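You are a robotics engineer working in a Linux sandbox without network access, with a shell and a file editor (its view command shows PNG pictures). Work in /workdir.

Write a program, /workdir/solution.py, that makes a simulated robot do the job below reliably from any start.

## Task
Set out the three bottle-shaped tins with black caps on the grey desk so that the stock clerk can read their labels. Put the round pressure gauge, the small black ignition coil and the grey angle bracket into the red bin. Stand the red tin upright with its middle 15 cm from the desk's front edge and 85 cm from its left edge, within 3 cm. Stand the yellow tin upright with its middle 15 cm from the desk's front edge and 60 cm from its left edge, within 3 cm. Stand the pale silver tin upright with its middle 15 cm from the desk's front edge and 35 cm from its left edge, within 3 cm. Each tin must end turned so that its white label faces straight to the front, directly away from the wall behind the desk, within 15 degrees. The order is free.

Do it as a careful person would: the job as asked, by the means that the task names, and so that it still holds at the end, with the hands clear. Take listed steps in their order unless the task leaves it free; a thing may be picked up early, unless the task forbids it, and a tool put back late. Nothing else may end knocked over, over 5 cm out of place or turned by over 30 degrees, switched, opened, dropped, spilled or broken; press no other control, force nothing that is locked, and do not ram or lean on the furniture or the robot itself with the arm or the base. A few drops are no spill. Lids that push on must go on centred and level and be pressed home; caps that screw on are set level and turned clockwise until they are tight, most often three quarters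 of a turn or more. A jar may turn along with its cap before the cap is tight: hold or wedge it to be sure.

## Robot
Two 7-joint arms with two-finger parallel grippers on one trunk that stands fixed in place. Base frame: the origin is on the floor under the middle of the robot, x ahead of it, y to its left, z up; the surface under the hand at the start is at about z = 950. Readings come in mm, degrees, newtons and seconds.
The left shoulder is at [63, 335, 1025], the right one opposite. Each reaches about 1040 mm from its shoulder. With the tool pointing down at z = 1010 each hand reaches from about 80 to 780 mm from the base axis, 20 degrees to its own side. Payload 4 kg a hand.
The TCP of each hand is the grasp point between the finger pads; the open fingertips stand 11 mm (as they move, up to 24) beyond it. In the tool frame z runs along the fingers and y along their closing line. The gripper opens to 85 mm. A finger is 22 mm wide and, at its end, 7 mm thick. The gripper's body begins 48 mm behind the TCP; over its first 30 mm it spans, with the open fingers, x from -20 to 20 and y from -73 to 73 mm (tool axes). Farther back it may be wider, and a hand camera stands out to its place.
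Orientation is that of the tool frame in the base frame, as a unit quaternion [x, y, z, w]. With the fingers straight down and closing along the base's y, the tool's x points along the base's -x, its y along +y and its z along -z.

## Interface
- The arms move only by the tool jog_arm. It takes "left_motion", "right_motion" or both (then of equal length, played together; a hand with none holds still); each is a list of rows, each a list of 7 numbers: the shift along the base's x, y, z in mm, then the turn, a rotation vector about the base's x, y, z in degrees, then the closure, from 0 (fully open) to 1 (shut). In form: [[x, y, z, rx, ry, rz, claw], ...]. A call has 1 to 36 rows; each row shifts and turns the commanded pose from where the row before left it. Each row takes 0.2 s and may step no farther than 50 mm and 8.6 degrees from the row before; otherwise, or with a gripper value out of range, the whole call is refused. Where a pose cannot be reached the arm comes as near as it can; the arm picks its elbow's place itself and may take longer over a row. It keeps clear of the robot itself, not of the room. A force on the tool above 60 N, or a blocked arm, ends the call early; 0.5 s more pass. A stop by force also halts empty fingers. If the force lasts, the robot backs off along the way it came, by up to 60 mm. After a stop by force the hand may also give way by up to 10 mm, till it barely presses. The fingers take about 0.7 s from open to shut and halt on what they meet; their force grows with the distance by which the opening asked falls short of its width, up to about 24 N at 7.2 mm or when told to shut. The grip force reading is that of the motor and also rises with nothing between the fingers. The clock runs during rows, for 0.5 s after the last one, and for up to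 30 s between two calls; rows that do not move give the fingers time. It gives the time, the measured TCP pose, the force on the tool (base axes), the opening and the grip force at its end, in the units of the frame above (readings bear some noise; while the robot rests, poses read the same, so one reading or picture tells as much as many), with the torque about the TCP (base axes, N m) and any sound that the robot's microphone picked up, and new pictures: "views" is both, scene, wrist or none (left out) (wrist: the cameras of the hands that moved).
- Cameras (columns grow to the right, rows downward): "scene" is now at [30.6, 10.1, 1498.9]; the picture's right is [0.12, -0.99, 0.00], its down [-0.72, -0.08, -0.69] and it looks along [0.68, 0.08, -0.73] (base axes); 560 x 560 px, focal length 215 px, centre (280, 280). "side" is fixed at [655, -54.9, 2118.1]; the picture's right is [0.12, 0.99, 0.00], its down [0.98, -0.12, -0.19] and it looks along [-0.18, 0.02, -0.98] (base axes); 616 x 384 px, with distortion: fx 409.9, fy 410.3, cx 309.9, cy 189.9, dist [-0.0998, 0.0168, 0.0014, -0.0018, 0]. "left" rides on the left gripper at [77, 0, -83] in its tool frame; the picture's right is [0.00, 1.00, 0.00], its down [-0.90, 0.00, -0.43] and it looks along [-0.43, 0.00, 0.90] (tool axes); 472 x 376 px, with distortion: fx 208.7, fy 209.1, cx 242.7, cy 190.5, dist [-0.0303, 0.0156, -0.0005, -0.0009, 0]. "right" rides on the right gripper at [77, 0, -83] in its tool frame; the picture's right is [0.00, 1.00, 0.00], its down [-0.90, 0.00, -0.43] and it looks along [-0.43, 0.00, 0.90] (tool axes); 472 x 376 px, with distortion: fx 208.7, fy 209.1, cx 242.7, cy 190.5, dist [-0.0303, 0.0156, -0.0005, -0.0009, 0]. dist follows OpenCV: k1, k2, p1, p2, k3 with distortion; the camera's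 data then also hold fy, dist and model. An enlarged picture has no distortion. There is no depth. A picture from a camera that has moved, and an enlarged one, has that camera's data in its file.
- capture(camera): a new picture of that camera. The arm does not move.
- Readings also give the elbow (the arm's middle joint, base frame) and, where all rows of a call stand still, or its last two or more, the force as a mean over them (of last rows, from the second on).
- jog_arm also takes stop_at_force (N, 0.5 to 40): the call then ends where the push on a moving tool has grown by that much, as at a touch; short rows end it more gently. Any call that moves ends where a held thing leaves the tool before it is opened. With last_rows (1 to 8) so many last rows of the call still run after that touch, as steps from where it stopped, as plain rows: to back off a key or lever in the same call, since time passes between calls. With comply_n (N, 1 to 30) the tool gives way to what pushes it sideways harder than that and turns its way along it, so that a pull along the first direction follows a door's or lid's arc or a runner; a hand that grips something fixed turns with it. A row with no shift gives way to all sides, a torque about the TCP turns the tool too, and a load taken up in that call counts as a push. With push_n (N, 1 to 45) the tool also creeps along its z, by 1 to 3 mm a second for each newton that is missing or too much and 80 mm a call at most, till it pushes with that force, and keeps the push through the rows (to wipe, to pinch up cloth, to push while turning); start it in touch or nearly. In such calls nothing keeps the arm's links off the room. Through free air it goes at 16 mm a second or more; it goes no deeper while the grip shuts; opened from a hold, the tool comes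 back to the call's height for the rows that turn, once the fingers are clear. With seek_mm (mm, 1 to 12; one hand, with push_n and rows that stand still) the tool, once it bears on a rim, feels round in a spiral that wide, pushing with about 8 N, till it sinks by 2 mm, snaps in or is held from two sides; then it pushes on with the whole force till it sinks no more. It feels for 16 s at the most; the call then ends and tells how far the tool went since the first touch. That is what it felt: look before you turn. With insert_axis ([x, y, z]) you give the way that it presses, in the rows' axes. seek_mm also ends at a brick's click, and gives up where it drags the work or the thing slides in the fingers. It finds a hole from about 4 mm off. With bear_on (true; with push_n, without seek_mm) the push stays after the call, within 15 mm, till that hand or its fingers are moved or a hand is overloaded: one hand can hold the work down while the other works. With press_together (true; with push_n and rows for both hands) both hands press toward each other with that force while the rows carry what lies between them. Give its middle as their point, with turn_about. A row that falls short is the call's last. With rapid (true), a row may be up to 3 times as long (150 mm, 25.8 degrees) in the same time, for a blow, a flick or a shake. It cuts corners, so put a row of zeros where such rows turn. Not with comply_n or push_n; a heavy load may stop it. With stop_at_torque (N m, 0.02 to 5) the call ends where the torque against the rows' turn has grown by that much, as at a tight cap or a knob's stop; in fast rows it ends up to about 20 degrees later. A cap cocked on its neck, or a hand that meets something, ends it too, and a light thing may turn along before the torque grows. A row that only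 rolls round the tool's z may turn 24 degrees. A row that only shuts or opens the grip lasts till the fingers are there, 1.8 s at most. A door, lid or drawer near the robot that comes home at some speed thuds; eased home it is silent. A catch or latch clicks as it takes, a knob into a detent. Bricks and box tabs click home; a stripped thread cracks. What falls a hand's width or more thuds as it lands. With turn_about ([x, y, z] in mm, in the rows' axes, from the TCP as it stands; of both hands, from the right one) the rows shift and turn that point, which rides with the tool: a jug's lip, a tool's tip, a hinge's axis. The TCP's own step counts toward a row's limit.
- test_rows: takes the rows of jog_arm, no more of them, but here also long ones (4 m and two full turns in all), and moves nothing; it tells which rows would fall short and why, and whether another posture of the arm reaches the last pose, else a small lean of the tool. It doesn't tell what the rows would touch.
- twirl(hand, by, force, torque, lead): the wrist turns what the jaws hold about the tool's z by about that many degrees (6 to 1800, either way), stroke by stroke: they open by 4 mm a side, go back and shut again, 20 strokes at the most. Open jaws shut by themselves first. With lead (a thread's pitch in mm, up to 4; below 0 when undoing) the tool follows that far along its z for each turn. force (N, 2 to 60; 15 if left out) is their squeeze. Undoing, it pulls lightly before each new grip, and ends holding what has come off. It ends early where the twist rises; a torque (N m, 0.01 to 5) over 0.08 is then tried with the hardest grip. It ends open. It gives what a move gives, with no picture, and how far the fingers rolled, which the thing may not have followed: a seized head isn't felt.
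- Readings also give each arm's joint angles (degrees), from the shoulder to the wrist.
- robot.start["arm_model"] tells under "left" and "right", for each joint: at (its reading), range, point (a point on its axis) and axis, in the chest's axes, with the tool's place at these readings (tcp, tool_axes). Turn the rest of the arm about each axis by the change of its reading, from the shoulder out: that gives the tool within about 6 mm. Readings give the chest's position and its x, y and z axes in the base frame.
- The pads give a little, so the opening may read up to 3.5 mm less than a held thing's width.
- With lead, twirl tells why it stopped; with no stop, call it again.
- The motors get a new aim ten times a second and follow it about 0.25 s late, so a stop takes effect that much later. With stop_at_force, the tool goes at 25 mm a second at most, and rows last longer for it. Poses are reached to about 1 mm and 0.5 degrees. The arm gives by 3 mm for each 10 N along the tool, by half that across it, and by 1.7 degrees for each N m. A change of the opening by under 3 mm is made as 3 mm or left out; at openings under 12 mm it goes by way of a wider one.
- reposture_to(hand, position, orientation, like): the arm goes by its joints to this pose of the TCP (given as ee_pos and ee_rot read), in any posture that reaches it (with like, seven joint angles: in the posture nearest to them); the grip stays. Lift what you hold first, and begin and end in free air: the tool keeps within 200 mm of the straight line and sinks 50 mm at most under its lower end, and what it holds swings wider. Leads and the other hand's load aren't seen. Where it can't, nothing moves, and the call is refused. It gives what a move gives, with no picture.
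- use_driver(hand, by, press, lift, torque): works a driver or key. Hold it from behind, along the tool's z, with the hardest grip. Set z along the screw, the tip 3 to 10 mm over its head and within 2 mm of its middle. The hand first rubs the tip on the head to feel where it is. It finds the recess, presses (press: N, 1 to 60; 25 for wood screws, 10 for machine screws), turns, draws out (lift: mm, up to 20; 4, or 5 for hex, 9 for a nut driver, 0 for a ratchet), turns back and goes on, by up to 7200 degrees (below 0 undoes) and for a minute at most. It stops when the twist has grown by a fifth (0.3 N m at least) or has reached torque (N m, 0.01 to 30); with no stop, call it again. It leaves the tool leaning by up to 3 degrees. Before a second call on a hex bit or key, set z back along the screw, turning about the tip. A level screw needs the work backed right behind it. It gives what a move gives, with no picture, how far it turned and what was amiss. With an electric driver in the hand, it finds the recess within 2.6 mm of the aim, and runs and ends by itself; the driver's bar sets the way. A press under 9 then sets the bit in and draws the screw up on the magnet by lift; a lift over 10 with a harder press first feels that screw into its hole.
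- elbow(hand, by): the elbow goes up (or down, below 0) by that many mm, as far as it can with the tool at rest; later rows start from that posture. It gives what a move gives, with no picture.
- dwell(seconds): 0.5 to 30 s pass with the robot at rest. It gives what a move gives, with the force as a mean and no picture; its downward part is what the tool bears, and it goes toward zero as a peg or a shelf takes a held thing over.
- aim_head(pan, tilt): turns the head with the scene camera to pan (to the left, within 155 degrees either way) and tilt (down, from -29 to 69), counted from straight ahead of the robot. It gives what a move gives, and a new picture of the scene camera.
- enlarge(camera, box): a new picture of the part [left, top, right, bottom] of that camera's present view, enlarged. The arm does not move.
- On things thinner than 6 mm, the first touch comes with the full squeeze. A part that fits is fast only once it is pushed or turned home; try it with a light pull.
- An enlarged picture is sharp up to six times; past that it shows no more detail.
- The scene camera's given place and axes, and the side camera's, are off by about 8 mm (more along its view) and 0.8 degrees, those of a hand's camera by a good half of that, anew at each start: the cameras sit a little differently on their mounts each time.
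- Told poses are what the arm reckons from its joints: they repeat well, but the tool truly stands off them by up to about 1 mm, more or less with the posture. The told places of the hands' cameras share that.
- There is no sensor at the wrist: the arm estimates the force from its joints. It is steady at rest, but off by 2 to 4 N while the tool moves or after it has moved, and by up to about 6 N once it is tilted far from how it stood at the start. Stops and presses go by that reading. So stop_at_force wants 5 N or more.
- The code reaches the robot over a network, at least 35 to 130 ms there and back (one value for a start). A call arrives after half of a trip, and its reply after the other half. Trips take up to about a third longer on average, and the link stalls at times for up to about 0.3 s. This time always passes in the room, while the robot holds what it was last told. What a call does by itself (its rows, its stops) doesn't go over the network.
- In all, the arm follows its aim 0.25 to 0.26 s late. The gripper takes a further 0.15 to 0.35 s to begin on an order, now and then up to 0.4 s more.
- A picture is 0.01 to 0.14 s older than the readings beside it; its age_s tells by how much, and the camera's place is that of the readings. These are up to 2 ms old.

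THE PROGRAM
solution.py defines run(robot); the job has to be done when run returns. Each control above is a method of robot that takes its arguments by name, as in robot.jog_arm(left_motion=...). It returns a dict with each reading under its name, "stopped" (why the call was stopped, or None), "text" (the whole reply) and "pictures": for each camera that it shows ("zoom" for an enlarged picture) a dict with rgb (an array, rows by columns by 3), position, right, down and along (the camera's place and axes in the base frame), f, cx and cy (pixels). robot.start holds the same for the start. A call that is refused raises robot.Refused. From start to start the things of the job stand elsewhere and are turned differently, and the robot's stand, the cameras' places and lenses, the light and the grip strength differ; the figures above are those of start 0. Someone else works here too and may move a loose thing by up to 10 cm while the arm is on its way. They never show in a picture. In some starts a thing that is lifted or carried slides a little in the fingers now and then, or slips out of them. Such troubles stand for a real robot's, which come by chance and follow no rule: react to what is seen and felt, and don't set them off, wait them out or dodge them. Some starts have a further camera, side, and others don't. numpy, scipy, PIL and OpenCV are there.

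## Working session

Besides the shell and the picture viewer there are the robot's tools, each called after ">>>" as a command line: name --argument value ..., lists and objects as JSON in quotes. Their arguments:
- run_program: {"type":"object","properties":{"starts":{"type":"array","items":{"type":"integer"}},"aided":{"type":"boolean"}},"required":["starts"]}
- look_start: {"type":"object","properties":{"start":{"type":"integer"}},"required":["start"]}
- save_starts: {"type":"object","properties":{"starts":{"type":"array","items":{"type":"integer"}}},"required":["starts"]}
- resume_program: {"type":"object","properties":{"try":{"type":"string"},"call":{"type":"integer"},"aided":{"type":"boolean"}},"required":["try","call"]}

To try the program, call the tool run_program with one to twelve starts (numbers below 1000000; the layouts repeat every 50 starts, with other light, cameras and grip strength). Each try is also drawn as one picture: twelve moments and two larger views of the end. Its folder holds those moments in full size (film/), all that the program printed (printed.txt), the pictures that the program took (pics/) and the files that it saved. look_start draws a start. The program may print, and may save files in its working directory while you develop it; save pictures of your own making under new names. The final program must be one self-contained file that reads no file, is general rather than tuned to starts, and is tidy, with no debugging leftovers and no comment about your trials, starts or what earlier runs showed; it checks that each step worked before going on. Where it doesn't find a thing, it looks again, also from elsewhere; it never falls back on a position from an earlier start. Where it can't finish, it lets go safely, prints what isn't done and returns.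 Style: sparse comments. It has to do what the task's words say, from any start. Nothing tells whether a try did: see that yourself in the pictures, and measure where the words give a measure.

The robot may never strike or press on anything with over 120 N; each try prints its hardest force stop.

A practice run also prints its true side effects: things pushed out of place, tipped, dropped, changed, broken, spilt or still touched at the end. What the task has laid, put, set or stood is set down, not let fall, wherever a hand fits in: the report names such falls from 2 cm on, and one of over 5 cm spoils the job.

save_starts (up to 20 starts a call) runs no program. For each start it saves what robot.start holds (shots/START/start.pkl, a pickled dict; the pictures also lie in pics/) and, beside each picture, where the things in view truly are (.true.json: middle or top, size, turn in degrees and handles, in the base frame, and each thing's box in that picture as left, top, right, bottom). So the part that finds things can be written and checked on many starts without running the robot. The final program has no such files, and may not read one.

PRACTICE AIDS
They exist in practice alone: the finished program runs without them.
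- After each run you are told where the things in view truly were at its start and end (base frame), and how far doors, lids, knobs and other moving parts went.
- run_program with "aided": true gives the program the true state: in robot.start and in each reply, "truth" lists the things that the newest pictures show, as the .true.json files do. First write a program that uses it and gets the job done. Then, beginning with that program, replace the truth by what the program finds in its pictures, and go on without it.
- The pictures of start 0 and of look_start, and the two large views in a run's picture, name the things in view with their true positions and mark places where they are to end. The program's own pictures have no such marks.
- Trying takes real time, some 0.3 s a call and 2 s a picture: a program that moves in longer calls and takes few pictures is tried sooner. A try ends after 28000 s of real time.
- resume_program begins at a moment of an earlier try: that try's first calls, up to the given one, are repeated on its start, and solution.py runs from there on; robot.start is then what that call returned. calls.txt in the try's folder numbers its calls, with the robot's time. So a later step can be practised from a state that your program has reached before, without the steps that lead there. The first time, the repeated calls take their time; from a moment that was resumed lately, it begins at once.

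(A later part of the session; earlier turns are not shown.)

View /workdir/v/m_side.png

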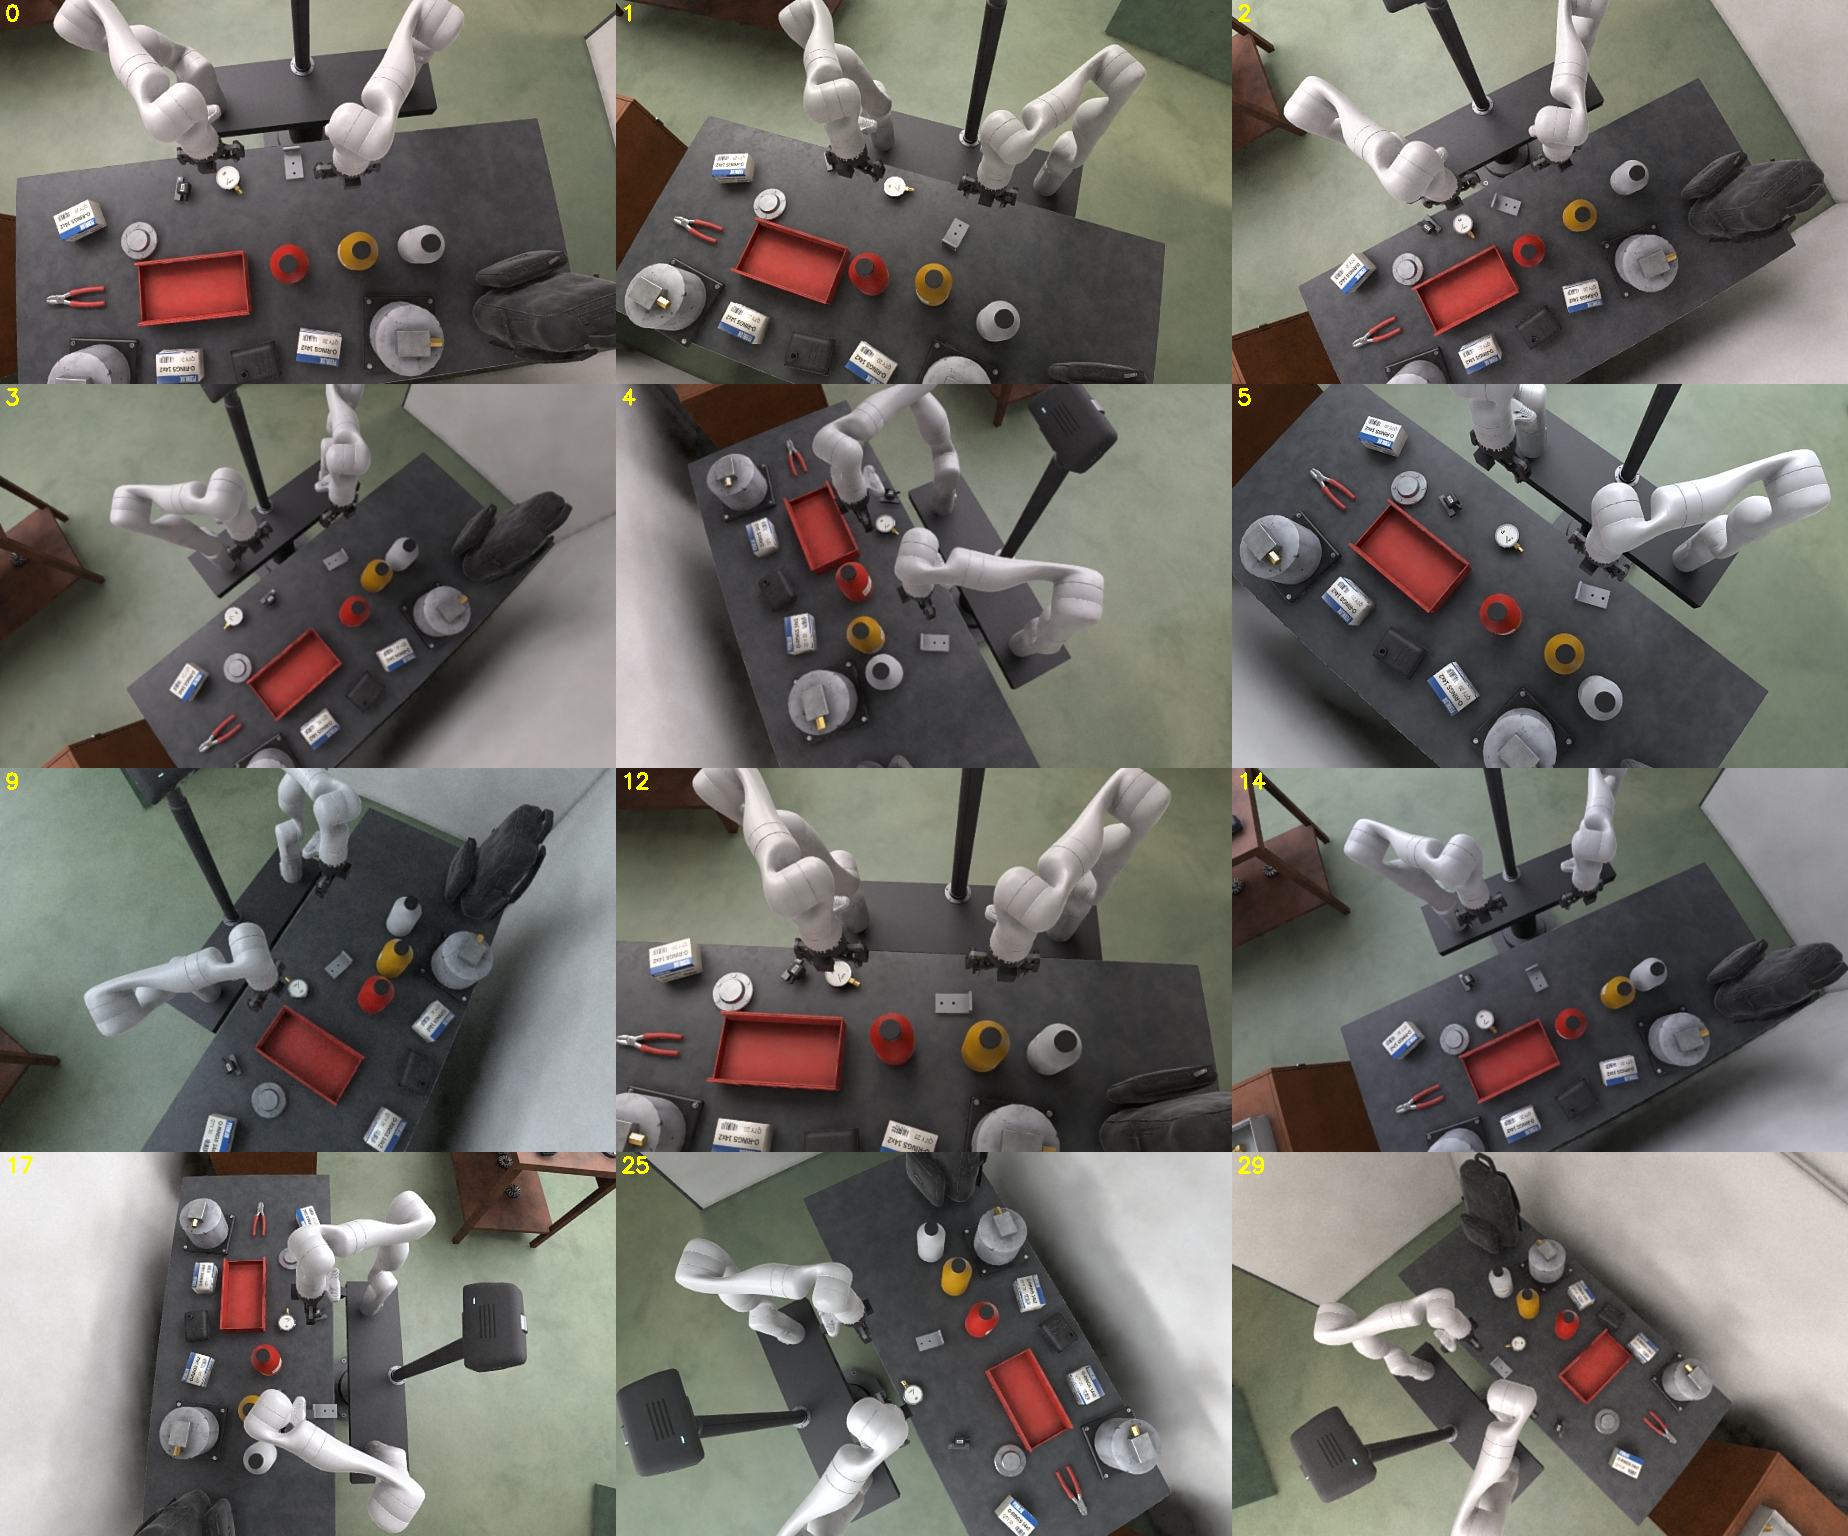

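View /workdir/v/m_scene.png

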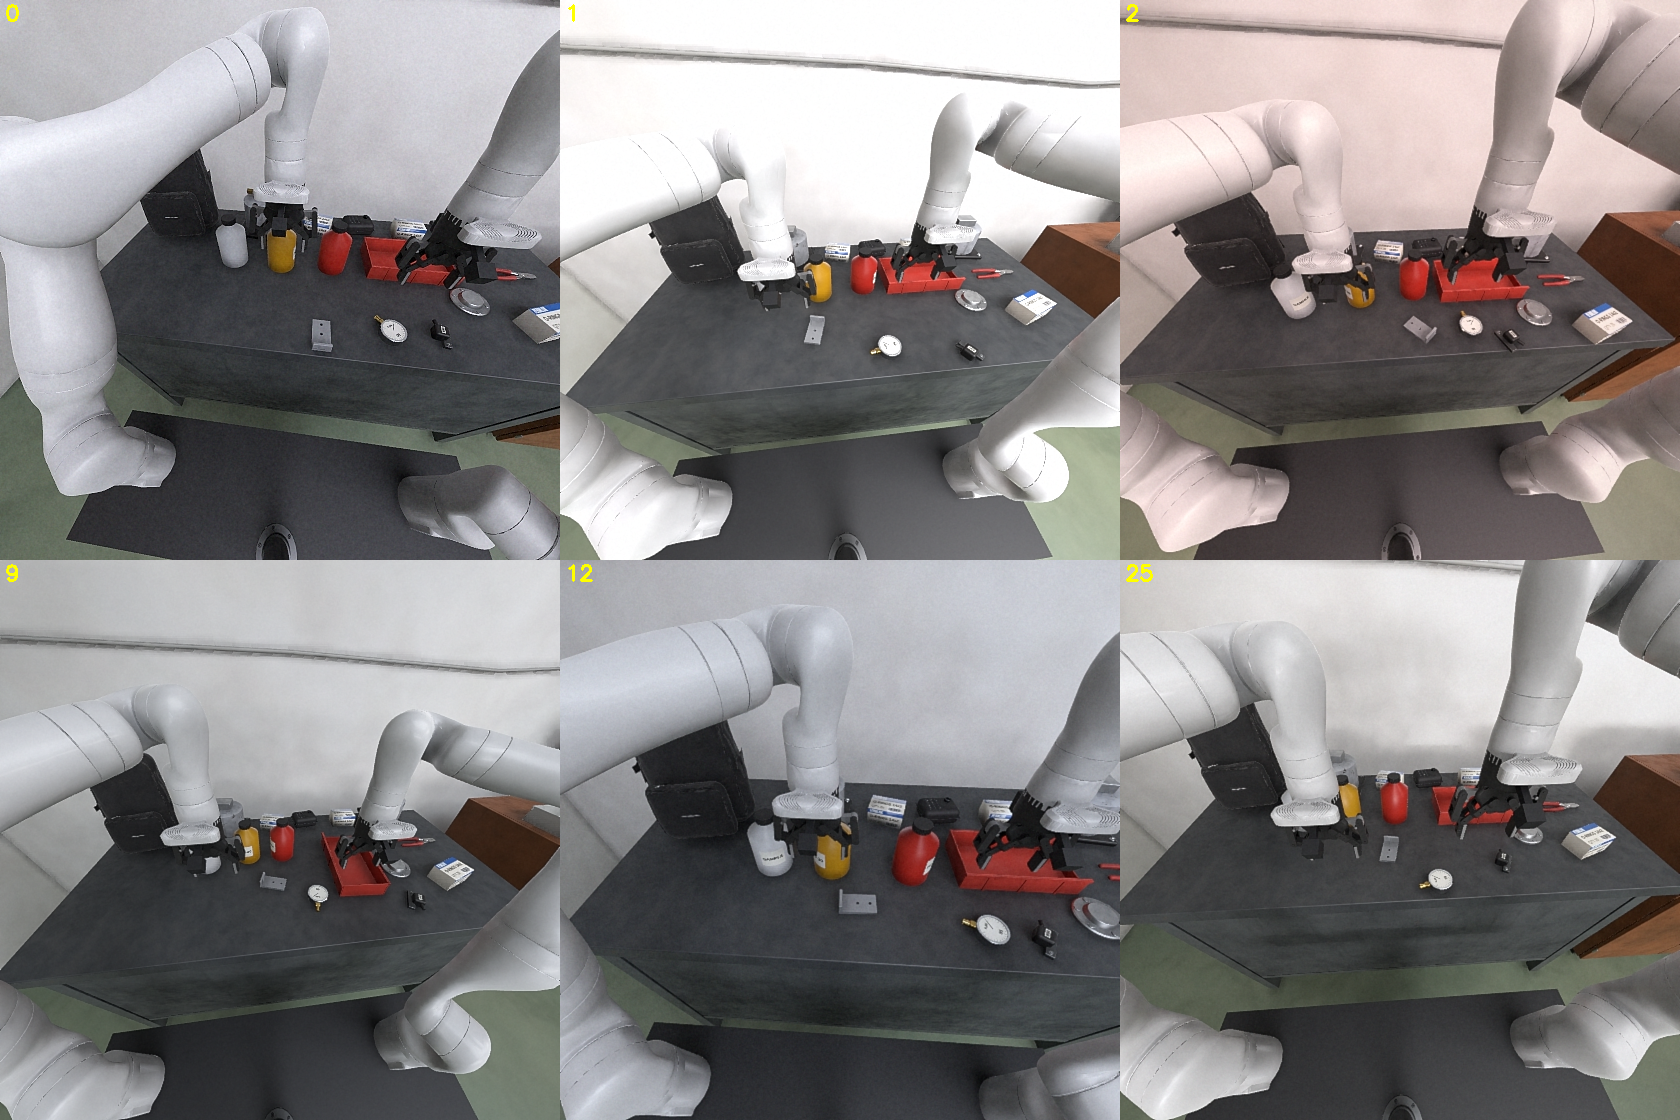

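```bash
cd /workdir; cat > solution.py <<'E'
import numpy as np, cv2, pickle
from scipy.spatial.transform import Rotation as Rot

def down(yaw):
    return Rot.from_euler('z', yaw, degrees=True) * Rot.from_quat([0,1,0,0])

def run(robot):
    st = {'r': robot.start}
    truth = {t['name']: t for t in robot.start.get('truth', [])}
    def move(h, p, R, claw=0, views='none'):
        r = st['r']
        p0 = np.array(r[h+'_ee_pos']); R0 = Rot.from_quat(r[h+'_ee_rot'])
        d = np.array(p)-p0; w = np.degrees((R*R0.inv()).as_rotvec())
        n = int(max(1, np.ceil(np.linalg.norm(d)/40), np.ceil(np.linalg.norm(w)/8)))
        rows = [list(d/n)+list(w/n)+[claw]]*n
        t = robot.test_rows(**{h+'_motion': rows})
        print('TEST', {k:v for k,v in t.items() if k!='pictures'})
        r = robot.jog_arm(**{h+'_motion': rows}, views=views)
        st['r'] = r
        print(r['text'])
        return r
    move('left', [380, 450, 1250], down(0))
    r = move('right', [350, -500, 1250], down(0), views='both')
    print(r.keys())
    r = robot.aim_head(pan=0, tilt=45); print(r['text'])
    r = robot.enlarge(camera='scene', box=[140,140,420,420]); print(r['text'], {k:v for k,v in r['pictures']['zoom'].items() if k!='rgb'}, r['pictures']['zoom']['rgb'].shape)
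    r = robot.enlarge(camera='scene', box=[200,230,360,290]); print(r['text'], {k:v for k,v in r['pictures']['zoom'].items() if k!='rgb'}, r['pictures']['zoom']['rgb'].shape)
    r = robot.enlarge(camera='left', box=[0,0,472,376]); print(r['text'], {k:v for k,v in r['pictures']['zoom'].items() if k!='rgb'}, r['pictures']['zoom']['rgb'].shape)
    for n in ['pressure gauge','ignition coil','engine bracket']:
        c = truth[n]['centre']
        r = move('right', [c[0], c[1], 1060], down(0), views='wrist')
        r = robot.enlarge(camera='right', box=[152,90,332,270])
    move('right', [350, -500, 1250], down(0))
    for n in ['sample tin','empty oil tin','empty petrol tin']:
        c = truth[n]['centre']
        r = move('left', [c[0]-130, c[1], 1200], down(0), views='wrist')
        r = robot.enlarge(camera='left', box=[122,136,362,376])
E
```

```text
(no output)
```

>>> run_program --starts '[2]' --aided true

```text
start 2: the program ran to its end; ended at 29 s after 28 calls; force stops 0; side effects: none; picture: runs/003_start2/film.png
truly, at the start (base frame, mm): pressure gauge middle [392.0, -245.0, 963.0], turned 98.0 degrees; parts bin middle [574.0, -330.0, 980.0], turned 0.0 degrees; ignition coil middle [334.0, -352.0, 966.0], turned -159.0 degrees; engine bracket middle [388.0, -91.0, 965.0], turned -136.0 degrees; empty petrol tin middle [556.0, -89.0, 1036.0], turned 135.0 degrees; grey desk top [650.0, -60.0, 950.0], turned -90.0 degrees; empty oil tin middle [536.0, 99.0, 1036.0], turned -151.0 degrees; sample tin middle [505.0, 302.0, 1036.0], turned -46.0 degrees; empty oil tin cap middle [536.0, 99.0, 1116.0], turned -151.0 degrees; sample tin cap middle [505.0, 302.0, 1116.0], turned -46.0 degrees; empty petrol tin cap middle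 [556.0, -89.0, 1116.0], turned 135.0 degrees; end cover middle [426.0, -483.0, 962.0], turned -114.0 degrees; pump body middle [761.0, 215.0, 1035.0], turned -97.0 degrees
truly, at the end (base frame, mm): pressure gauge middle [392.0, -245.0, 963.0], turned 98.0 degrees; parts bin middle [574.0, -330.0, 980.0], turned 0.0 degrees; ignition coil middle [334.0, -352.0, 966.0], turned -159.0 degrees; engine bracket middle [388.0, -91.0, 965.0], turned -136.0 degrees; empty petrol tin middle [556.0, -89.0, 1036.0], turned 135.0 degrees; grey desk top [650.0, -60.0, 950.0], turned -90.0 degrees; empty oil tin middle [536.0, 99.0, 1036.0], turned -151.0 degrees; sample tin middle [505.0, 302.0, 1036.0], turned -46.0 degrees; empty petrol tin cap middle [556.0, -89.0, 1116.0], turned 135.0 degrees; empty oil tin cap middle [536.0, 99.0, 1116.0], turned -151.0 degrees; end cover middle [426.0, -483.0, 962.0], turned -114.0 degrees; seal box middle [354.0, -645.0, 980.0], turned -71.0 degrees; sample tin cap middle [505.0, 302.0, 1116.0], turned -46.0 degrees; pliers middle [561.0, -677.0, 958.0], turned -91.0 degrees; seal box middle [766.0, -9.0, 980.0], turned -104.0 degrees; silencer middle [789.0, -180.0, 977.0], turned -83.0 degrees
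ey desk', 'top': [650.0, -60.0, 950.0], 'size': [1540.0, 620.0], 'yaw': -90.0}, {'name': 'empty oil tin', 'centre': [536.0, 99.0, 1036.0], 'size': [96.0, 96.0, 172.0], 'yaw': -151.0, 'tilt': 0, 'foot_top_z': [950.0, 1122.0]}, {'name': 'sample tin', 'centre': [505.0, 302.0, 1036.0], 'size': [96.0, 96.0, 172.0], 'yaw': -46.0, 'tilt': 0, 'foot_top_z': [950.0, 1122.0]}, {'name': 'empty oil tin cap', 'centre': [536.0, 99.0, 1116.0], 'size': [45.0, 45.0, 18.0], 'yaw': -151.0, 'tilt': 0, 'foot_top_z': [1107.0, 1125.0]}, {'name': 'sample tin cap', 'centre': [505.0, 302.0, 1116.0], 'size': [45.0, 45.0, 18.0], 'yaw': -46.0, 'tilt': 0, 'foot_top_z': [1107.0, 1125.0]}, {'name': 'empty petrol tin cap', 'centre': [556.0, -89.0, 1116.0], 'size': [45.0, 45.0, 18.0], 'yaw': 135.0, 'tilt': 0, 'foot_top_z': [1107.0, 1125.0]}, {'name': 'end cover', 'centre': [426.0, -483.0, 962.0], 'size': [105.0, 108.0, 24.0], 'yaw': -114.0, 'tilt': 0, 'foot_top_z': [950.0, 974.0]}, {'name': 'seal box', 'centre': [354.0, -645.0, 980.0], 'size': [110.0, 75.0, 60.0], 'yaw': -71.0, 'tilt': 0, 'foot_top_z': [950.0, 1010.0]}, {'name': 'pliers', 'centre': [561.0, -677.0, 958.0], 'size': [173.0, 40.0, 16.0], 'yaw': -91.0, 'tilt': 1, 'foot_top_z': [948.0, 967.0], 'handles': [[570.0, -637.0, 957.0]]}, {'name': 'pump body', 'centre': [761.0, 215.0, 1035.0], 'size': [200.0, 200.0, 170.0], 'yaw': -97.0, 'tilt': 0, 'foot_top_z': [950.0, 1120.0]}, {'name': 'seal box', 'centre': [766.0, -9.0, 980.0], 'size': [110.0, 75.0, 60.0], 'yaw': -104.0, 'tilt': 0, 'foot_top_z': [950.0, 1010.0]}]}
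time: 28.9
left_ee_pos: [422.3, -60.7, 1199.0]
left_ee_rot: [0.001, 1.0, -0.004, 0.001]
left_contact_force: [-1.1, -1.3, -0.3]
left_torque: [0.15, -0.26, 0.13]
left_opening: 85.1
left_grip_force: 0.1
left_joint angles: [46.7, 37.0, -0.9, 25.1, 0.3, 117.5, 132.8]
left_elbow: [237.1, 150.1, 1360.8]
left hand out of reach, approached as far as the arm can: row 5 (row 5: joint 6 at its end (1 is at the shoulder); short by 28.0 mm and 0.0 degrees)
right_ee_pos: [352.1, -486.3, 1243.0]
right_ee_rot: [-0.001, 1.0, 0.002, 0.002]
right_contact_force: [-1.3, 0.2, -2.4]
right_torque: [0.09, -0.15, -0.13]
right_opening: 85.1
right_grip_force: 0.0
right_joint angles: [91.8, -27.0, 74.2, 66.6, 29.4, 117.7, 175.5]
right_elbow: [76.0, -515.1, 1403.0]
left joints allow a turn about the tool's z of: [40.0, -310.0]
chest position: [-0.1, -0.1, 1024.9]
chest axes: [[1.0, 0.0, 0.0], [0.0, 1.0, 0.0], [0.0, 0.0, 1.0]]
head pan, tilt: [0.0, 45.0]
```

```bash
cd /workdir; ls runs/003_start2 runs/003_start2/pics; cat runs/003_start2/calls.txt | cut -c1-200; grep -v "^left_\(con\|torq\|open\|grip\|elb\)\|^right_\(con\|torq\|open\|grip\|elb\)\|^chest" runs/003_start2/printed.txt | cut -c1-420 | head -70
```

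```text
runs/003_start2:
calls.txt
film
film.png
pics
printed.txt
solution.py

runs/003_start2/pics:
000_left.json
000_left.png
000_right.json
000_right.png
000_scene.json
000_scene.png
000_side.json
000_side.png
005_right.json
005_right.png
005_scene.json
005_scene.png
006_scene.json
006_scene.png
007_zoom.json
007_zoom.png
008_zoom.json
008_zoom.png
009_zoom.json
009_zoom.png
011_right.json
011_right.png
012_zoom.json
012_zoom.png
014_right.json
014_right.png
015_zoom.json
015_zoom.png
017_right.json
017_right.png
019_zoom.json
019_zoom.png
023_left.json
023_left.png
025_zoom.json
025_zoom.png
027_left.json
027_left.png
028_zoom.json
028_zoom.png
030_left.json
030_left.png
032_zoom.json
032_zoom.png
1 0.1 s test_rows
2 5.2 s jog_arm
3 5.3 s test_rows
4 9.2 s jog_arm
5 10.3 s aim_head
6 10.4 s enlarge
7 10.6 s enlarge
8 10.7 s enlarge
9 10.8 s test_rows
10 13.1 s jog_arm
11 13.2 s enlarge
12 13.4 s test_rows
13 14.8 s jog_arm
14 14.9 s enlarge
15 15.1 s test_rows
16 17.4 s jog_arm
17 17.5 s enlarge
18 17.7 s test_rows
19 20.8 s jog_arm
20 20.9 s test_rows
21 22.4 s jog_arm
22 22.6 s enlarge
23 22.7 s test_rows
24 24.7 s jog_arm
25 24.8 s enlarge
26 25.0 s test_rows
27 28.9 s jog_arm
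28 29.0 s enlarge
TEST {'stopped': None, 'text': 'every row is in reach', 'every row is in reach': '', 'truth': [{'name': 'pressure gauge', 'centre': [392.0, -245.0, 963.0], 'size': [64.0, 93.0, 26.0], 'yaw': 98.0, 'tilt': 0, 'foot_top_z': [950.0, 976.0]}, {'name': 'parts bin', 'centre': [574.0, -330.0, 980.0], 'size': [160.0, 300.0, 60.0], 'yaw': 0.0, 'tilt': 0, 'foot_top_z': [950.0, 1010.0]}, {'name': 'ignition coil', 'centre': [334
time: 5.2
left_ee_pos: [380.0, 451.2, 1250.1]
left_ee_rot: [0.001, 1.0, -0.003, 0.0]
left_joint angles: [-70.2, 24.1, -90.2, 59.6, 27.1, 117.5, 173.5]
right_ee_pos: [331.6, -177.5, 1225.9]
right_ee_rot: [-0.001, 1.0, 0.0, 0.0]
right_joint angles: [28.3, 1.4, -0.9, 71.9, 0.0, 106.6, 150.9]
left joints allow a turn about the tool's z of: [0.0, -360.0]
head pan, tilt: [-4.4, 43.0]
TEST {'stopped': None, 'text': 'right hand would fall short: row 9 (row 9: joint 6, 7 at its end (1 is at the shoulder); short by 25.0 mm and 0.0 degrees; another posture of the arm reaches the last pose)', 'right hand would fall short': 'row 9 (row 9: joint 6, 7 at its end (1 is at the shoulder); short by 25.0 mm and 0.0 degrees; another posture of the arm reaches the last pose)', 'truth': [{'name': 'pressure gauge'
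time: 9.2
left_ee_pos: [379.8, 450.1, 1250.0]
left_ee_rot: [0.001, 1.0, 0.0, 0.0]
left_joint angles: [-70.1, 23.9, -90.1, 59.8, 27.2, 117.5, 173.3]
right_ee_pos: [348.1, -475.9, 1247.3]
right_ee_rot: [-0.001, 1.0, 0.002, 0.0]
right_joint angles: [90.8, -25.3, 74.3, 66.6, 27.5, 117.7, 175.5]
right hand out of reach, approached as far as the arm can: row 9 (row 9: joint 6, 7 at its end (1 is at the shoulder); short by 25.0 mm and 0.0 degrees)
right joints allow a turn about the tool's z of: [360.0, 0.0]
head pan, tilt: [-4.4, 43.0]
dict_keys(['stopped', 'text', 'time', 'left_ee_pos', 'left_ee_rot', 'left_contact_force', 'left_torque', 'left_opening', 'left_grip_force', 'left_joint angles', 'left_elbow', 'right_ee_pos', 'right_ee_rot', 'right_contact_force', 'right_torque', 'right_opening', 'right_grip_force', 'right_joint angles', 'right_elbow', 'right hand out of reach, approached as far as the arm can', "right joints allow a turn about the to
time: 10.3
left_ee_pos: [379.8, 450.4, 1249.9]
left_ee_rot: [0.0, 1.0, 0.0, 0.0]
left_joint angles: [-70.1, 23.9, -90.1, 59.8, 27.2, 117.5, 173.3]
right_ee_pos: [348.1, -475.1, 1247.2]
right_ee_rot: [-0.001, 1.0, 0.0, 0.0]
right_joint angles: [90.7, -25.1, 74.2, 66.8, 27.5, 117.6, 175.5]
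head pan, tilt: [0.0, 45.0]
2.00 times; it has an f, cx and cy of its own {'position': array([3.2800e+01, 1.0000e-01, 1.5015e+03]), 'right': array([ 8.e-04, -1.e+00,  0.e+00]), 'down': array([-7.068e-01, -5.000e-04, -7.074e-01]), 'along': array([ 7.074e-01,  5.000e-04, -7.068e-01]), 'f': 409.4, 'cx': 280.0, 'cy': 280.0, 'age_s': 0.126} (560, 560, 3)
3.50 times; it has an f, cx and cy of its own {'position': array([3.2800e+01, 1.0000e-01, 1.5015e+03]), 'right': array([ 8.e-04, -1.e+00,  0.e+00]), 'down': array([-7.068e-01, -5.000e-04, -7.074e-01]), 'along': array([ 7.074e-01,  5.000e-04, -7.068e-01]), 'f': 716.4, 'cx': 280.0, 'cy': 350.0, 'age_s': 0.113} (560, 560, 3)
0.99 times; it has an f, cx and cy of its own {'position': array([ 302.8,  449.7, 1333.3]), 'right': array([ 1.7e-03,  1.0e+00, -3.0e-04]), 'down': array([ 0.903 , -0.0014,  0.4295]), 'along': array([ 0.4295, -0.001 , -0.903 ]), 'f': 206.0, 'cx': 241.7, 'cy': 190.3, 'age_s': 0.117} (376, 472, 3)
TEST {'stopped': None, 'text': 'every row is in reach', 'every row is in reach': '', 'truth': [{'name': 'pressure gauge', 'centre': [392.0, -245.0, 963.0], 'size': [64.0, 93.0, 26.0], 'yaw': 98.0, 'tilt': 0, 'foot_top_z': [950.0, 976.0]}, {'name': 'parts bin', 'centre': [574.0, -330.0, 980.0], 'size': [160.0, 300.0, 60.0], 'yaw': 0.0, 'tilt': 0, 'foot_top_z': [950.0, 1010.0]}, {'name': 'ignition coil', 'centre': [334
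time: 13.1
left_ee_pos: [379.7, 450.4, 1250.0]
left_ee_rot: [0.0, 1.0, 0.0, 0.0]
left_joint angles: [-70.2, 23.9, -90.2, 59.8, 27.2, 117.4, 173.3]
right_ee_pos: [392.0, -244.4, 1059.7]
right_ee_rot: [0.001, 1.0, -0.004, 0.0]
right_joint angles: [125.7, -18.1, 94.0, 100.2, 18.9, 79.4, 144.7]
right joints allow a turn about the tool's z of: [340.0, -80.0]
head pan, tilt: [0.0, 45.0]
TEST {'stopped': None, 'text': 'every row is in reach', 'every row is in reach': '', 'truth': [{'name': 'pressure gauge', 'centre': [392.0, -245.0, 963.0], 'size': [64.0, 93.0, 26.0], 'yaw': 98.0, 'tilt': 0, 'foot_top_z': [950.0, 976.0]}, {'name': 'parts bin', 'centre': [574.0, -330.0, 980.0], 'size': [160.0, 300.0, 60.0], 'yaw': 0.0, 'tilt': 0, 'foot_top_z': [950.0, 1010.0]}, {'name': 'ignition coil', 'centre': [334
time: 14.8
left_ee_pos: [380.0, 450.7, 1249.6]
left_ee_rot: [0.0, 1.0, -0.001, -0.001]
left_joint angles: [-70.1, 24.0, -90.1, 59.8, 27.2, 117.5, 173.3]
right_ee_pos: [334.1, -351.9, 1061.1]
right_ee_rot: [-0.001, 1.0, 0.004, 0.005]
right_joint angles: [89.7, -28.2, 63.5, 109.6, 25.2, 83.7, 148.3]
right joints allow a turn about the tool's z of: [350.0, -70.0]
head pan, tilt: [0.0, 45.0]
TEST {'stopped': None, 'text': 'every row is in reach', 'every row is in reach': '', 'truth': [{'name': 'pressure gauge', 'centre': [392.0, -245.0, 963.0], 'size': [64.0, 93.0, 26.0], 'yaw': 98.0, 'tilt': 0, 'foot_top_z': [950.0, 976.0]}, {'name': 'parts bin', 'centre': [574.0, -330.0, 980.0], 'size': [160.0, 300.0, 60.0], 'yaw': 0.0, 'tilt': 0, 'foot_top_z': [950.0, 1010.0]}, {'name': 'ignition coil', 'centre': [334
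time: 17.4
left_ee_pos: [379.8, 450.5, 1249.8]
left_ee_rot: [0.0, 1.0, 0.0, 0.0]
left_joint angles: [-70.1, 23.9, -90.1, 59.8, 27.2, 117.4, 173.3]
right_ee_pos: [387.7, -90.2, 1058.8]
right_ee_rot: [0.002, 1.0, -0.003, -0.004]
right_joint angles: [164.8, -27.9, 104.3, 89.5, 26.8, 84.2, 118.0]
right joints allow a turn about the tool's z of: [300.0, -90.0]
head pan, tilt: [0.0, 45.0]
TEST {'stopped': None, 'text': 'right hand would fall short: row 12 (row 12: joint 6, 7 at its end (1 is at the shoulder); short by 15.0 mm and 0.0 degrees; another posture of the arm reaches the last pose)', 'right hand would fall short': 'row 12 (row 12: joint 6, 7 at its end (1 is at the shoulder); short by 15.0 mm and 0.0 degrees; another posture of the arm reaches the last pose)', 'truth': [{'name': 'pressure ga
time: 20.8
left_ee_pos: [379.9, 450.4, 1249.7]
left_ee_rot: [0.0, 1.0, 0.0, 0.0]
left_joint angles: [-70.1, 23.9, -90.1, 59.8, 27.2, 117.4, 173.3]
right_ee_pos: [351.8, -486.5, 1243.2]
right_ee_rot: [-0.002, 1.0, 0.003, 0.002]
```

```bash
cd /workdir; cat > tile.py <<'E'
import sys,cv2,numpy as np,os
out=sys.argv[1]; nc=int(sys.argv[2]); ims=[]
for f in sys.argv[3:]:
    im=cv2.imread(f); cv2.putText(im,os.path.basename(f)[:-4],(5,15),0,0.5,(0,255,255),1); ims.append(im)
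h=max(i.shape[0] for i in ims); w=max(i.shape[1] for i in ims)
ims=[cv2.copyMakeBorder(i,0,h-i.shape[0],0,w-i.shape[1],0) for i in ims]
while len(ims)%nc: ims.append(ims[0]*0)
cv2.imwrite(out,np.vstack([np.hstack(ims[i:i+nc]) for i in range(0,len(ims),nc)]))
E
P=runs/003_start2/pics; python3 tile.py v/a.png 3 $P/006_scene.png $P/007_zoom.png $P/008_zoom.png;  python3 tile.py v/b.png 4 $P/009_zoom.png $P/011_right.png $P/012_zoom.png $P/014_right.png $P/015_zoom.png $P/019_zoom.png $P/023_left.png $P/025_zoom.png $P/027_left.png $P/028_zoom.png $P/030_left.png $P/032_zoom.png; cat $P/012_zoom.json $P/011_right.json
```

```text
{"position": [314.1, -243.6, 1142.3], "right": [0.0021, 1.0, -0.0073], "down": [0.9018, 0.0013, 0.4321], "along": [0.4321, -0.0075, -0.9018], "f": 432.8, "cx": 237.0, "cy": 209.9, "age_s": 0.128}{"position": [314.2, -243.9, 1142.5], "right": [0.0026, 1.0, -0.0097], "down": [0.9028, 0.0018, 0.43], "along": [0.4301, -0.0099, -0.9028], "f": 208.7, "cx": 242.7, "cy": 190.5, "fy": 209.1, "dist": [-0.0303, 0.0156, -0.0005, -0.0009, 0], "model": "radial", "age_s": 0.111}
```

View /workdir/v/a.png

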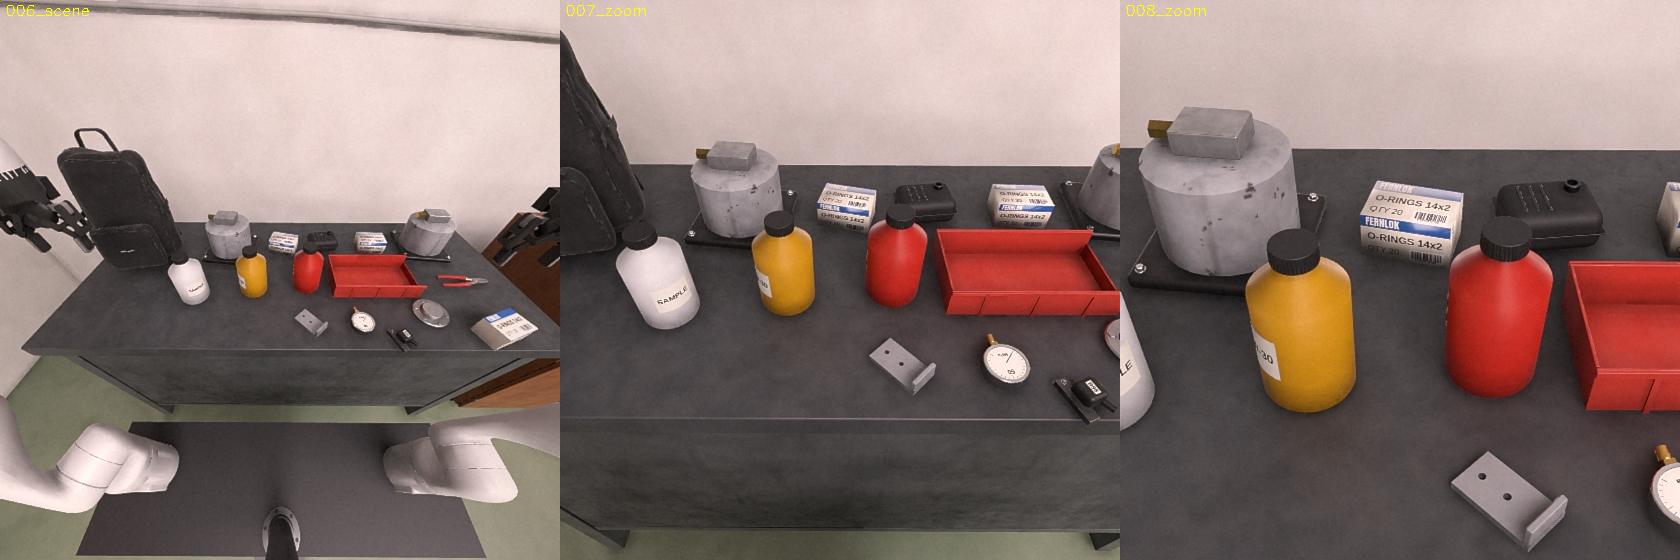

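View /workdir/v/b.png

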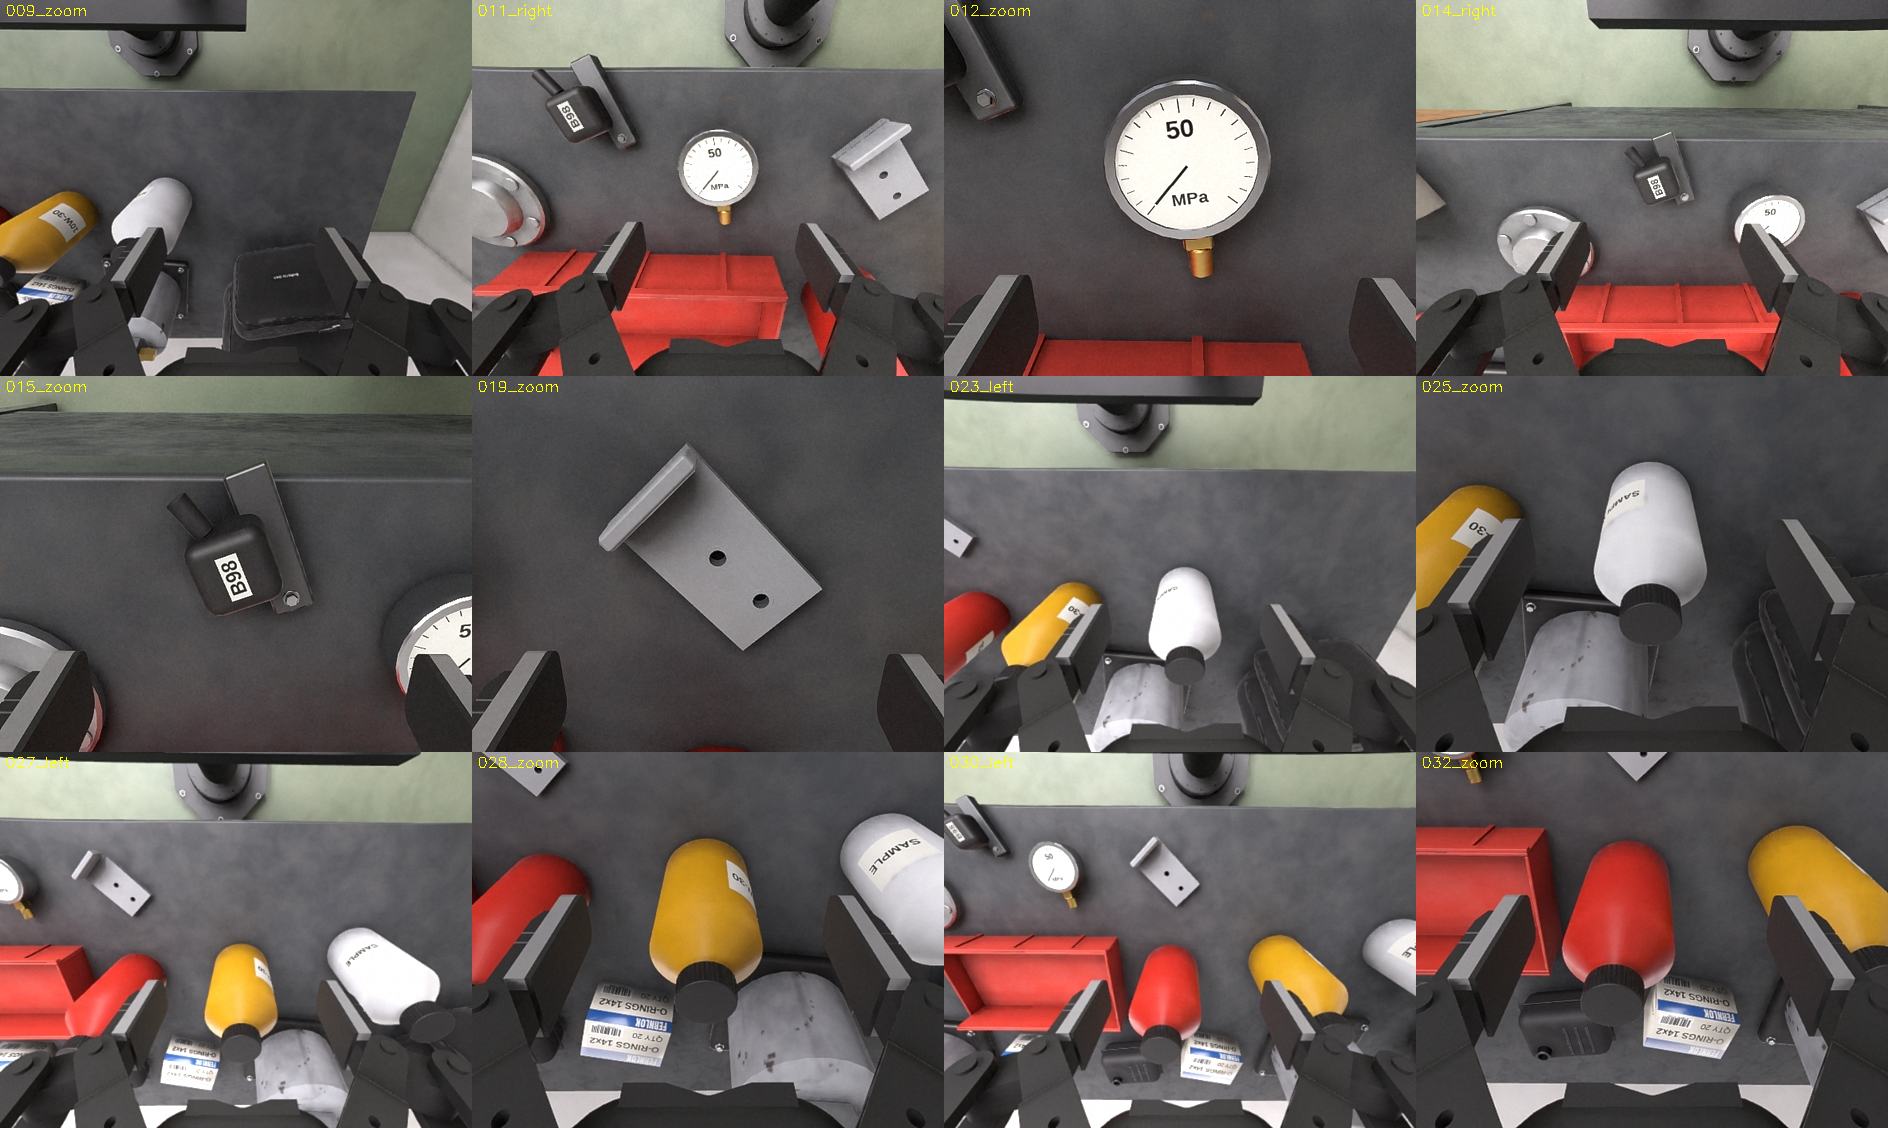

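```bash
cd /workdir; cat > explore1.py <<'E'
import numpy as np, cv2, pickle
from scipy.spatial.transform import Rotation as Rot
SH={'left':np.array([62.,335,1025]),'right':np.array([62.,-335,1025])}
def ori(h,p,twist,lean=0):
    az=np.degrees(np.arctan2(p[1]-SH[h][1],p[0]-SH[h][0]))
    return Rot.from_euler('z',az,degrees=True)*Rot.from_euler('y',-lean,degrees=True)*Rot.from_euler('z',180+twist,degrees=True)*Rot.from_quat([0,1,0,0])
def run(robot):
    st = {'r': robot.start, 'left':None,'right':None}
    truth = {t['name']: t for t in robot.start.get('truth', [])}
    def rep(h,r,tag):
        st['r']=r
        print(tag,h,r['time'],r[h+'_ee_pos'],r[h+'_joint angles'],'F',r[h+'_contact_force'],r[h+'_opening'],r[h+'_grip_force'],r['stopped'],[k for k in r if ' ' in k and 'angles' not in k and 'chest' not in k and 'head' not in k and 'allow' not in k])
        return r
    def repo(h,p,twist):
        az=np.degrees(np.arctan2(p[1]-SH[h][1],p[0]-SH[h][0])); s=1 if h=='right' else -1
        r=robot.reposture_to(hand=h,position=list(p),orientation=list(ori(h,p,twist).as_quat()),like=[s*az,8,0,72,0,100,s*twist])
        st[h]=(np.array(p,float),twist,0); return rep(h,r,'repo')
    def move(h,p,twist,lean=0,claw=0,views='none',step=40,**kw):
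        r=st['r']; p=np.array(p,float)
        p0=np.array(r[h+'_ee_pos']); R0=Rot.from_quat(r[h+'_ee_rot']); _,t0,l0=st[h]
        n=int(max(1,np.ceil(np.linalg.norm(p-p0)/step),np.ceil((abs(twist-t0)+abs(lean-l0)+np.linalg.norm(p-p0)/7)/7)))
        rows=[]; pp,Rp=p0,R0
        for i in range(1,n+1):
            u=i/n; q=p0+u*(p-p0); R=ori(h,q,t0+u*(twist-t0),l0+u*(lean-l0))
            rows.append(list(q-pp)+list(np.degrees((R*Rp.inv()).as_rotvec()))+[claw]); pp,Rp=q,R
        for i in range(0,n,36):
            r=robot.jog_arm(**{h+'_motion':rows[i:i+36]},views=views,**kw)
        st[h]=(p,twist,lean)
        return rep(h,r,'move %s %s %s'%(p,twist,lean))
    def grip(h,c):
        return rep(h,robot.jog_arm(**{h+'_motion':[[0]*6+[c]]},views='none'),'grip %s'%c)
    def zoom(cam,P,size):
        r=robot.capture(camera=cam); c=r['pictures'][cam]; d=np.array(P)-c['position']; z=d@c['along']
        u=c['cx']+c['f']*(d@c['right'])/z; v=c['cy']+c['f']*(d@c['down'])/z; s=c['f']*size/z/2
        H,W=c['rgb'].shape[:2]
        return robot.enlarge(camera=cam,box=[int(max(0,u-s)),int(max(0,v-s*H/W)),int(min(W,u+s)),int(min(H,v+s*H/W))])
    repo('left',[390,450,1200],0); repo('right',[390,-450,1200],0)
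    robot.aim_head(pan=0,tilt=45)
    for c in [0.1,0.2,0.3,0.4,0.5,0.6,0.7,0.8,0.9,1.0,0]: grip('left',c)
    robot.aim_head(pan=52,tilt=15)
    for tw,c in [(30,0),(30,0.4),(-60,0.4),(120,0)]:
        move('left',[390,450,1200],tw,claw=c); zoom('scene',[390,450,1300],320)
    robot.aim_head(pan=0,tilt=45)
    c=np.array(truth['empty oil tin']['centre'])
    move('left',[c[0],c[1],1160],0,views='wrist')
    move('left',[c[0],c[1],1160],0,25,views='wrist')
    move('left',[c[0],c[1],1160],0)
    move('left',[c[0],c[1],1130],0,claw=0.2,stop_at_force=10)
    grip('left',1); zoom('scene',[c[0],c[1],1100],250); robot.capture(camera='left')
    move('left',[c[0],c[1],1155],0,claw=1,step=10); rep('left',robot.dwell(seconds=1),'dwell')
    move('left',[450,150,1155],90,claw=1,step=25,views='wrist'); zoom('scene',[450,150,1080],280)
    move('left',[450,150,1125],90,claw=1,step=5,stop_at_force=6)
    grip('left',0)
    move('left',[450,150,1180],90)
    move('left',[390,450,1200],0)
    zoom('scene',[450,150,1040],230)
    c=np.array(truth['sample tin']['centre'])
    move('left',[c[0],c[1],1160],0,views='wrist')
    move('left',[c[0],c[1],1130],0,claw=0.2,stop_at_force=10)
    grip('left',1)
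    move('left',[c[0],c[1],1155],0,claw=1,step=10); rep('left',robot.dwell(seconds=1),'dwell')
    move('left',[450,400,1155],-44,claw=1,step=25,views='wrist'); zoom('scene',[450,400,1080],280)
    move('left',[450,400,1125],-44,claw=1,step=5,stop_at_force=6)
    grip('left',0)
    move('left',[450,400,1180],-44)
    move('left',[300,450,1200],0)
    zoom('scene',[450,400,1040],230)
    c=np.array(truth['parts bin']['centre'])
    zoom('scene',c,400)
    move('right',[c[0]-60,c[1],1170],0,25,views='wrist'); zoom('right',c,400)
    for n in ['pressure gauge','ignition coil','engine bracket']:
        c=np.array(truth[n]['centre'])
        move('right',[c[0],c[1],1170],0,0)
        move('right',[c[0]-30,c[1],1070],0,25); zoom('right',c,150)
        move('right',[c[0],c[1],1170],0,0)
    move('right',[390,-450,1200],0)
    for n in ['pressure gauge','ignition coil','engine bracket']:
        zoom('scene',truth[n]['centre'],130)
    print('\n'*3+' '*3000)
E
cp explore1.py solution.py
```

```text
(no output)
```

>>> run_program --starts '[2]' --aided true

```text
start 2: the program ran to its end; ended at 122 s after 88 calls; force stops 0; side effects: none; picture: runs/004_start2/film.png
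truly, at the start (base frame, mm): pressure gauge middle [392.0, -245.0, 963.0], turned 98.0 degrees; parts bin middle [574.0, -330.0, 980.0], turned 0.0 degrees; ignition coil middle [334.0, -352.0, 966.0], turned -159.0 degrees; engine bracket middle [388.0, -91.0, 965.0], turned -136.0 degrees; empty petrol tin middle [556.0, -89.0, 1036.0], turned 135.0 degrees; grey desk top [650.0, -60.0, 950.0], turned -90.0 degrees; empty oil tin middle [536.0, 99.0, 1036.0], turned -151.0 degrees; sample tin middle [505.0, 302.0, 1036.0], turned -46.0 degrees; empty oil tin cap middle [536.0, 99.0, 1116.0], turned -151.0 degrees; sample tin cap middle [505.0, 302.0, 1116.0], turned -46.0 degrees; empty petrol tin cap middle [556.0, -89.0, 1116.0], turned 135.0 degrees; end cover middle [426.0, -483.0, 962.0], turned -114.0 degrees; pump body middle [761.0, 215.0, 1035.0], turned -97.0 degrees
truly, at the end (base frame, mm): pressure gauge middle [392.0, -245.0, 963.0], turned 98.0 degrees; parts bin middle [574.0, -330.0, 980.0], turned 0.0 degrees; ignition coil middle [334.0, -352.0, 966.0], turned -159.0 degrees; engine bracket middle [388.0, -91.0, 965.0], turned -136.0 degrees; empty petrol tin middle [556.0, -89.0, 1036.0], turned 135.0 degrees; grey desk top [650.0, -60.0, 950.0], turned -90.0 degrees; empty oil tin middle [451.0, 150.0, 1036.0], turned -60.0 degrees; sample tin middle [450.0, 400.0, 1036.0], turned -77.0 degrees; sample tin cap middle [450.0, 400.0, 1116.0], turned -77.0 degrees; end cover middle [426.0, -483.0, 962.0], turned -114.0 degrees; seal box middle [354.0, -645.0, 980.0], turned -71.0 degrees; empty oil tin cap middle [451.0, 150.0, 1116.0], turned -60.0 degrees; pliers middle [561.0, -677.0, 958.0], turned -91.0 degrees; empty petrol tin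 cap middle [556.0, -89.0, 1116.0], turned 135.0 degrees; rucksack middle [707.0, 548.0, 1169.0], turned -80.0 degrees; seal box middle [775.0, -382.0, 980.0], turned -93.0 degrees
```

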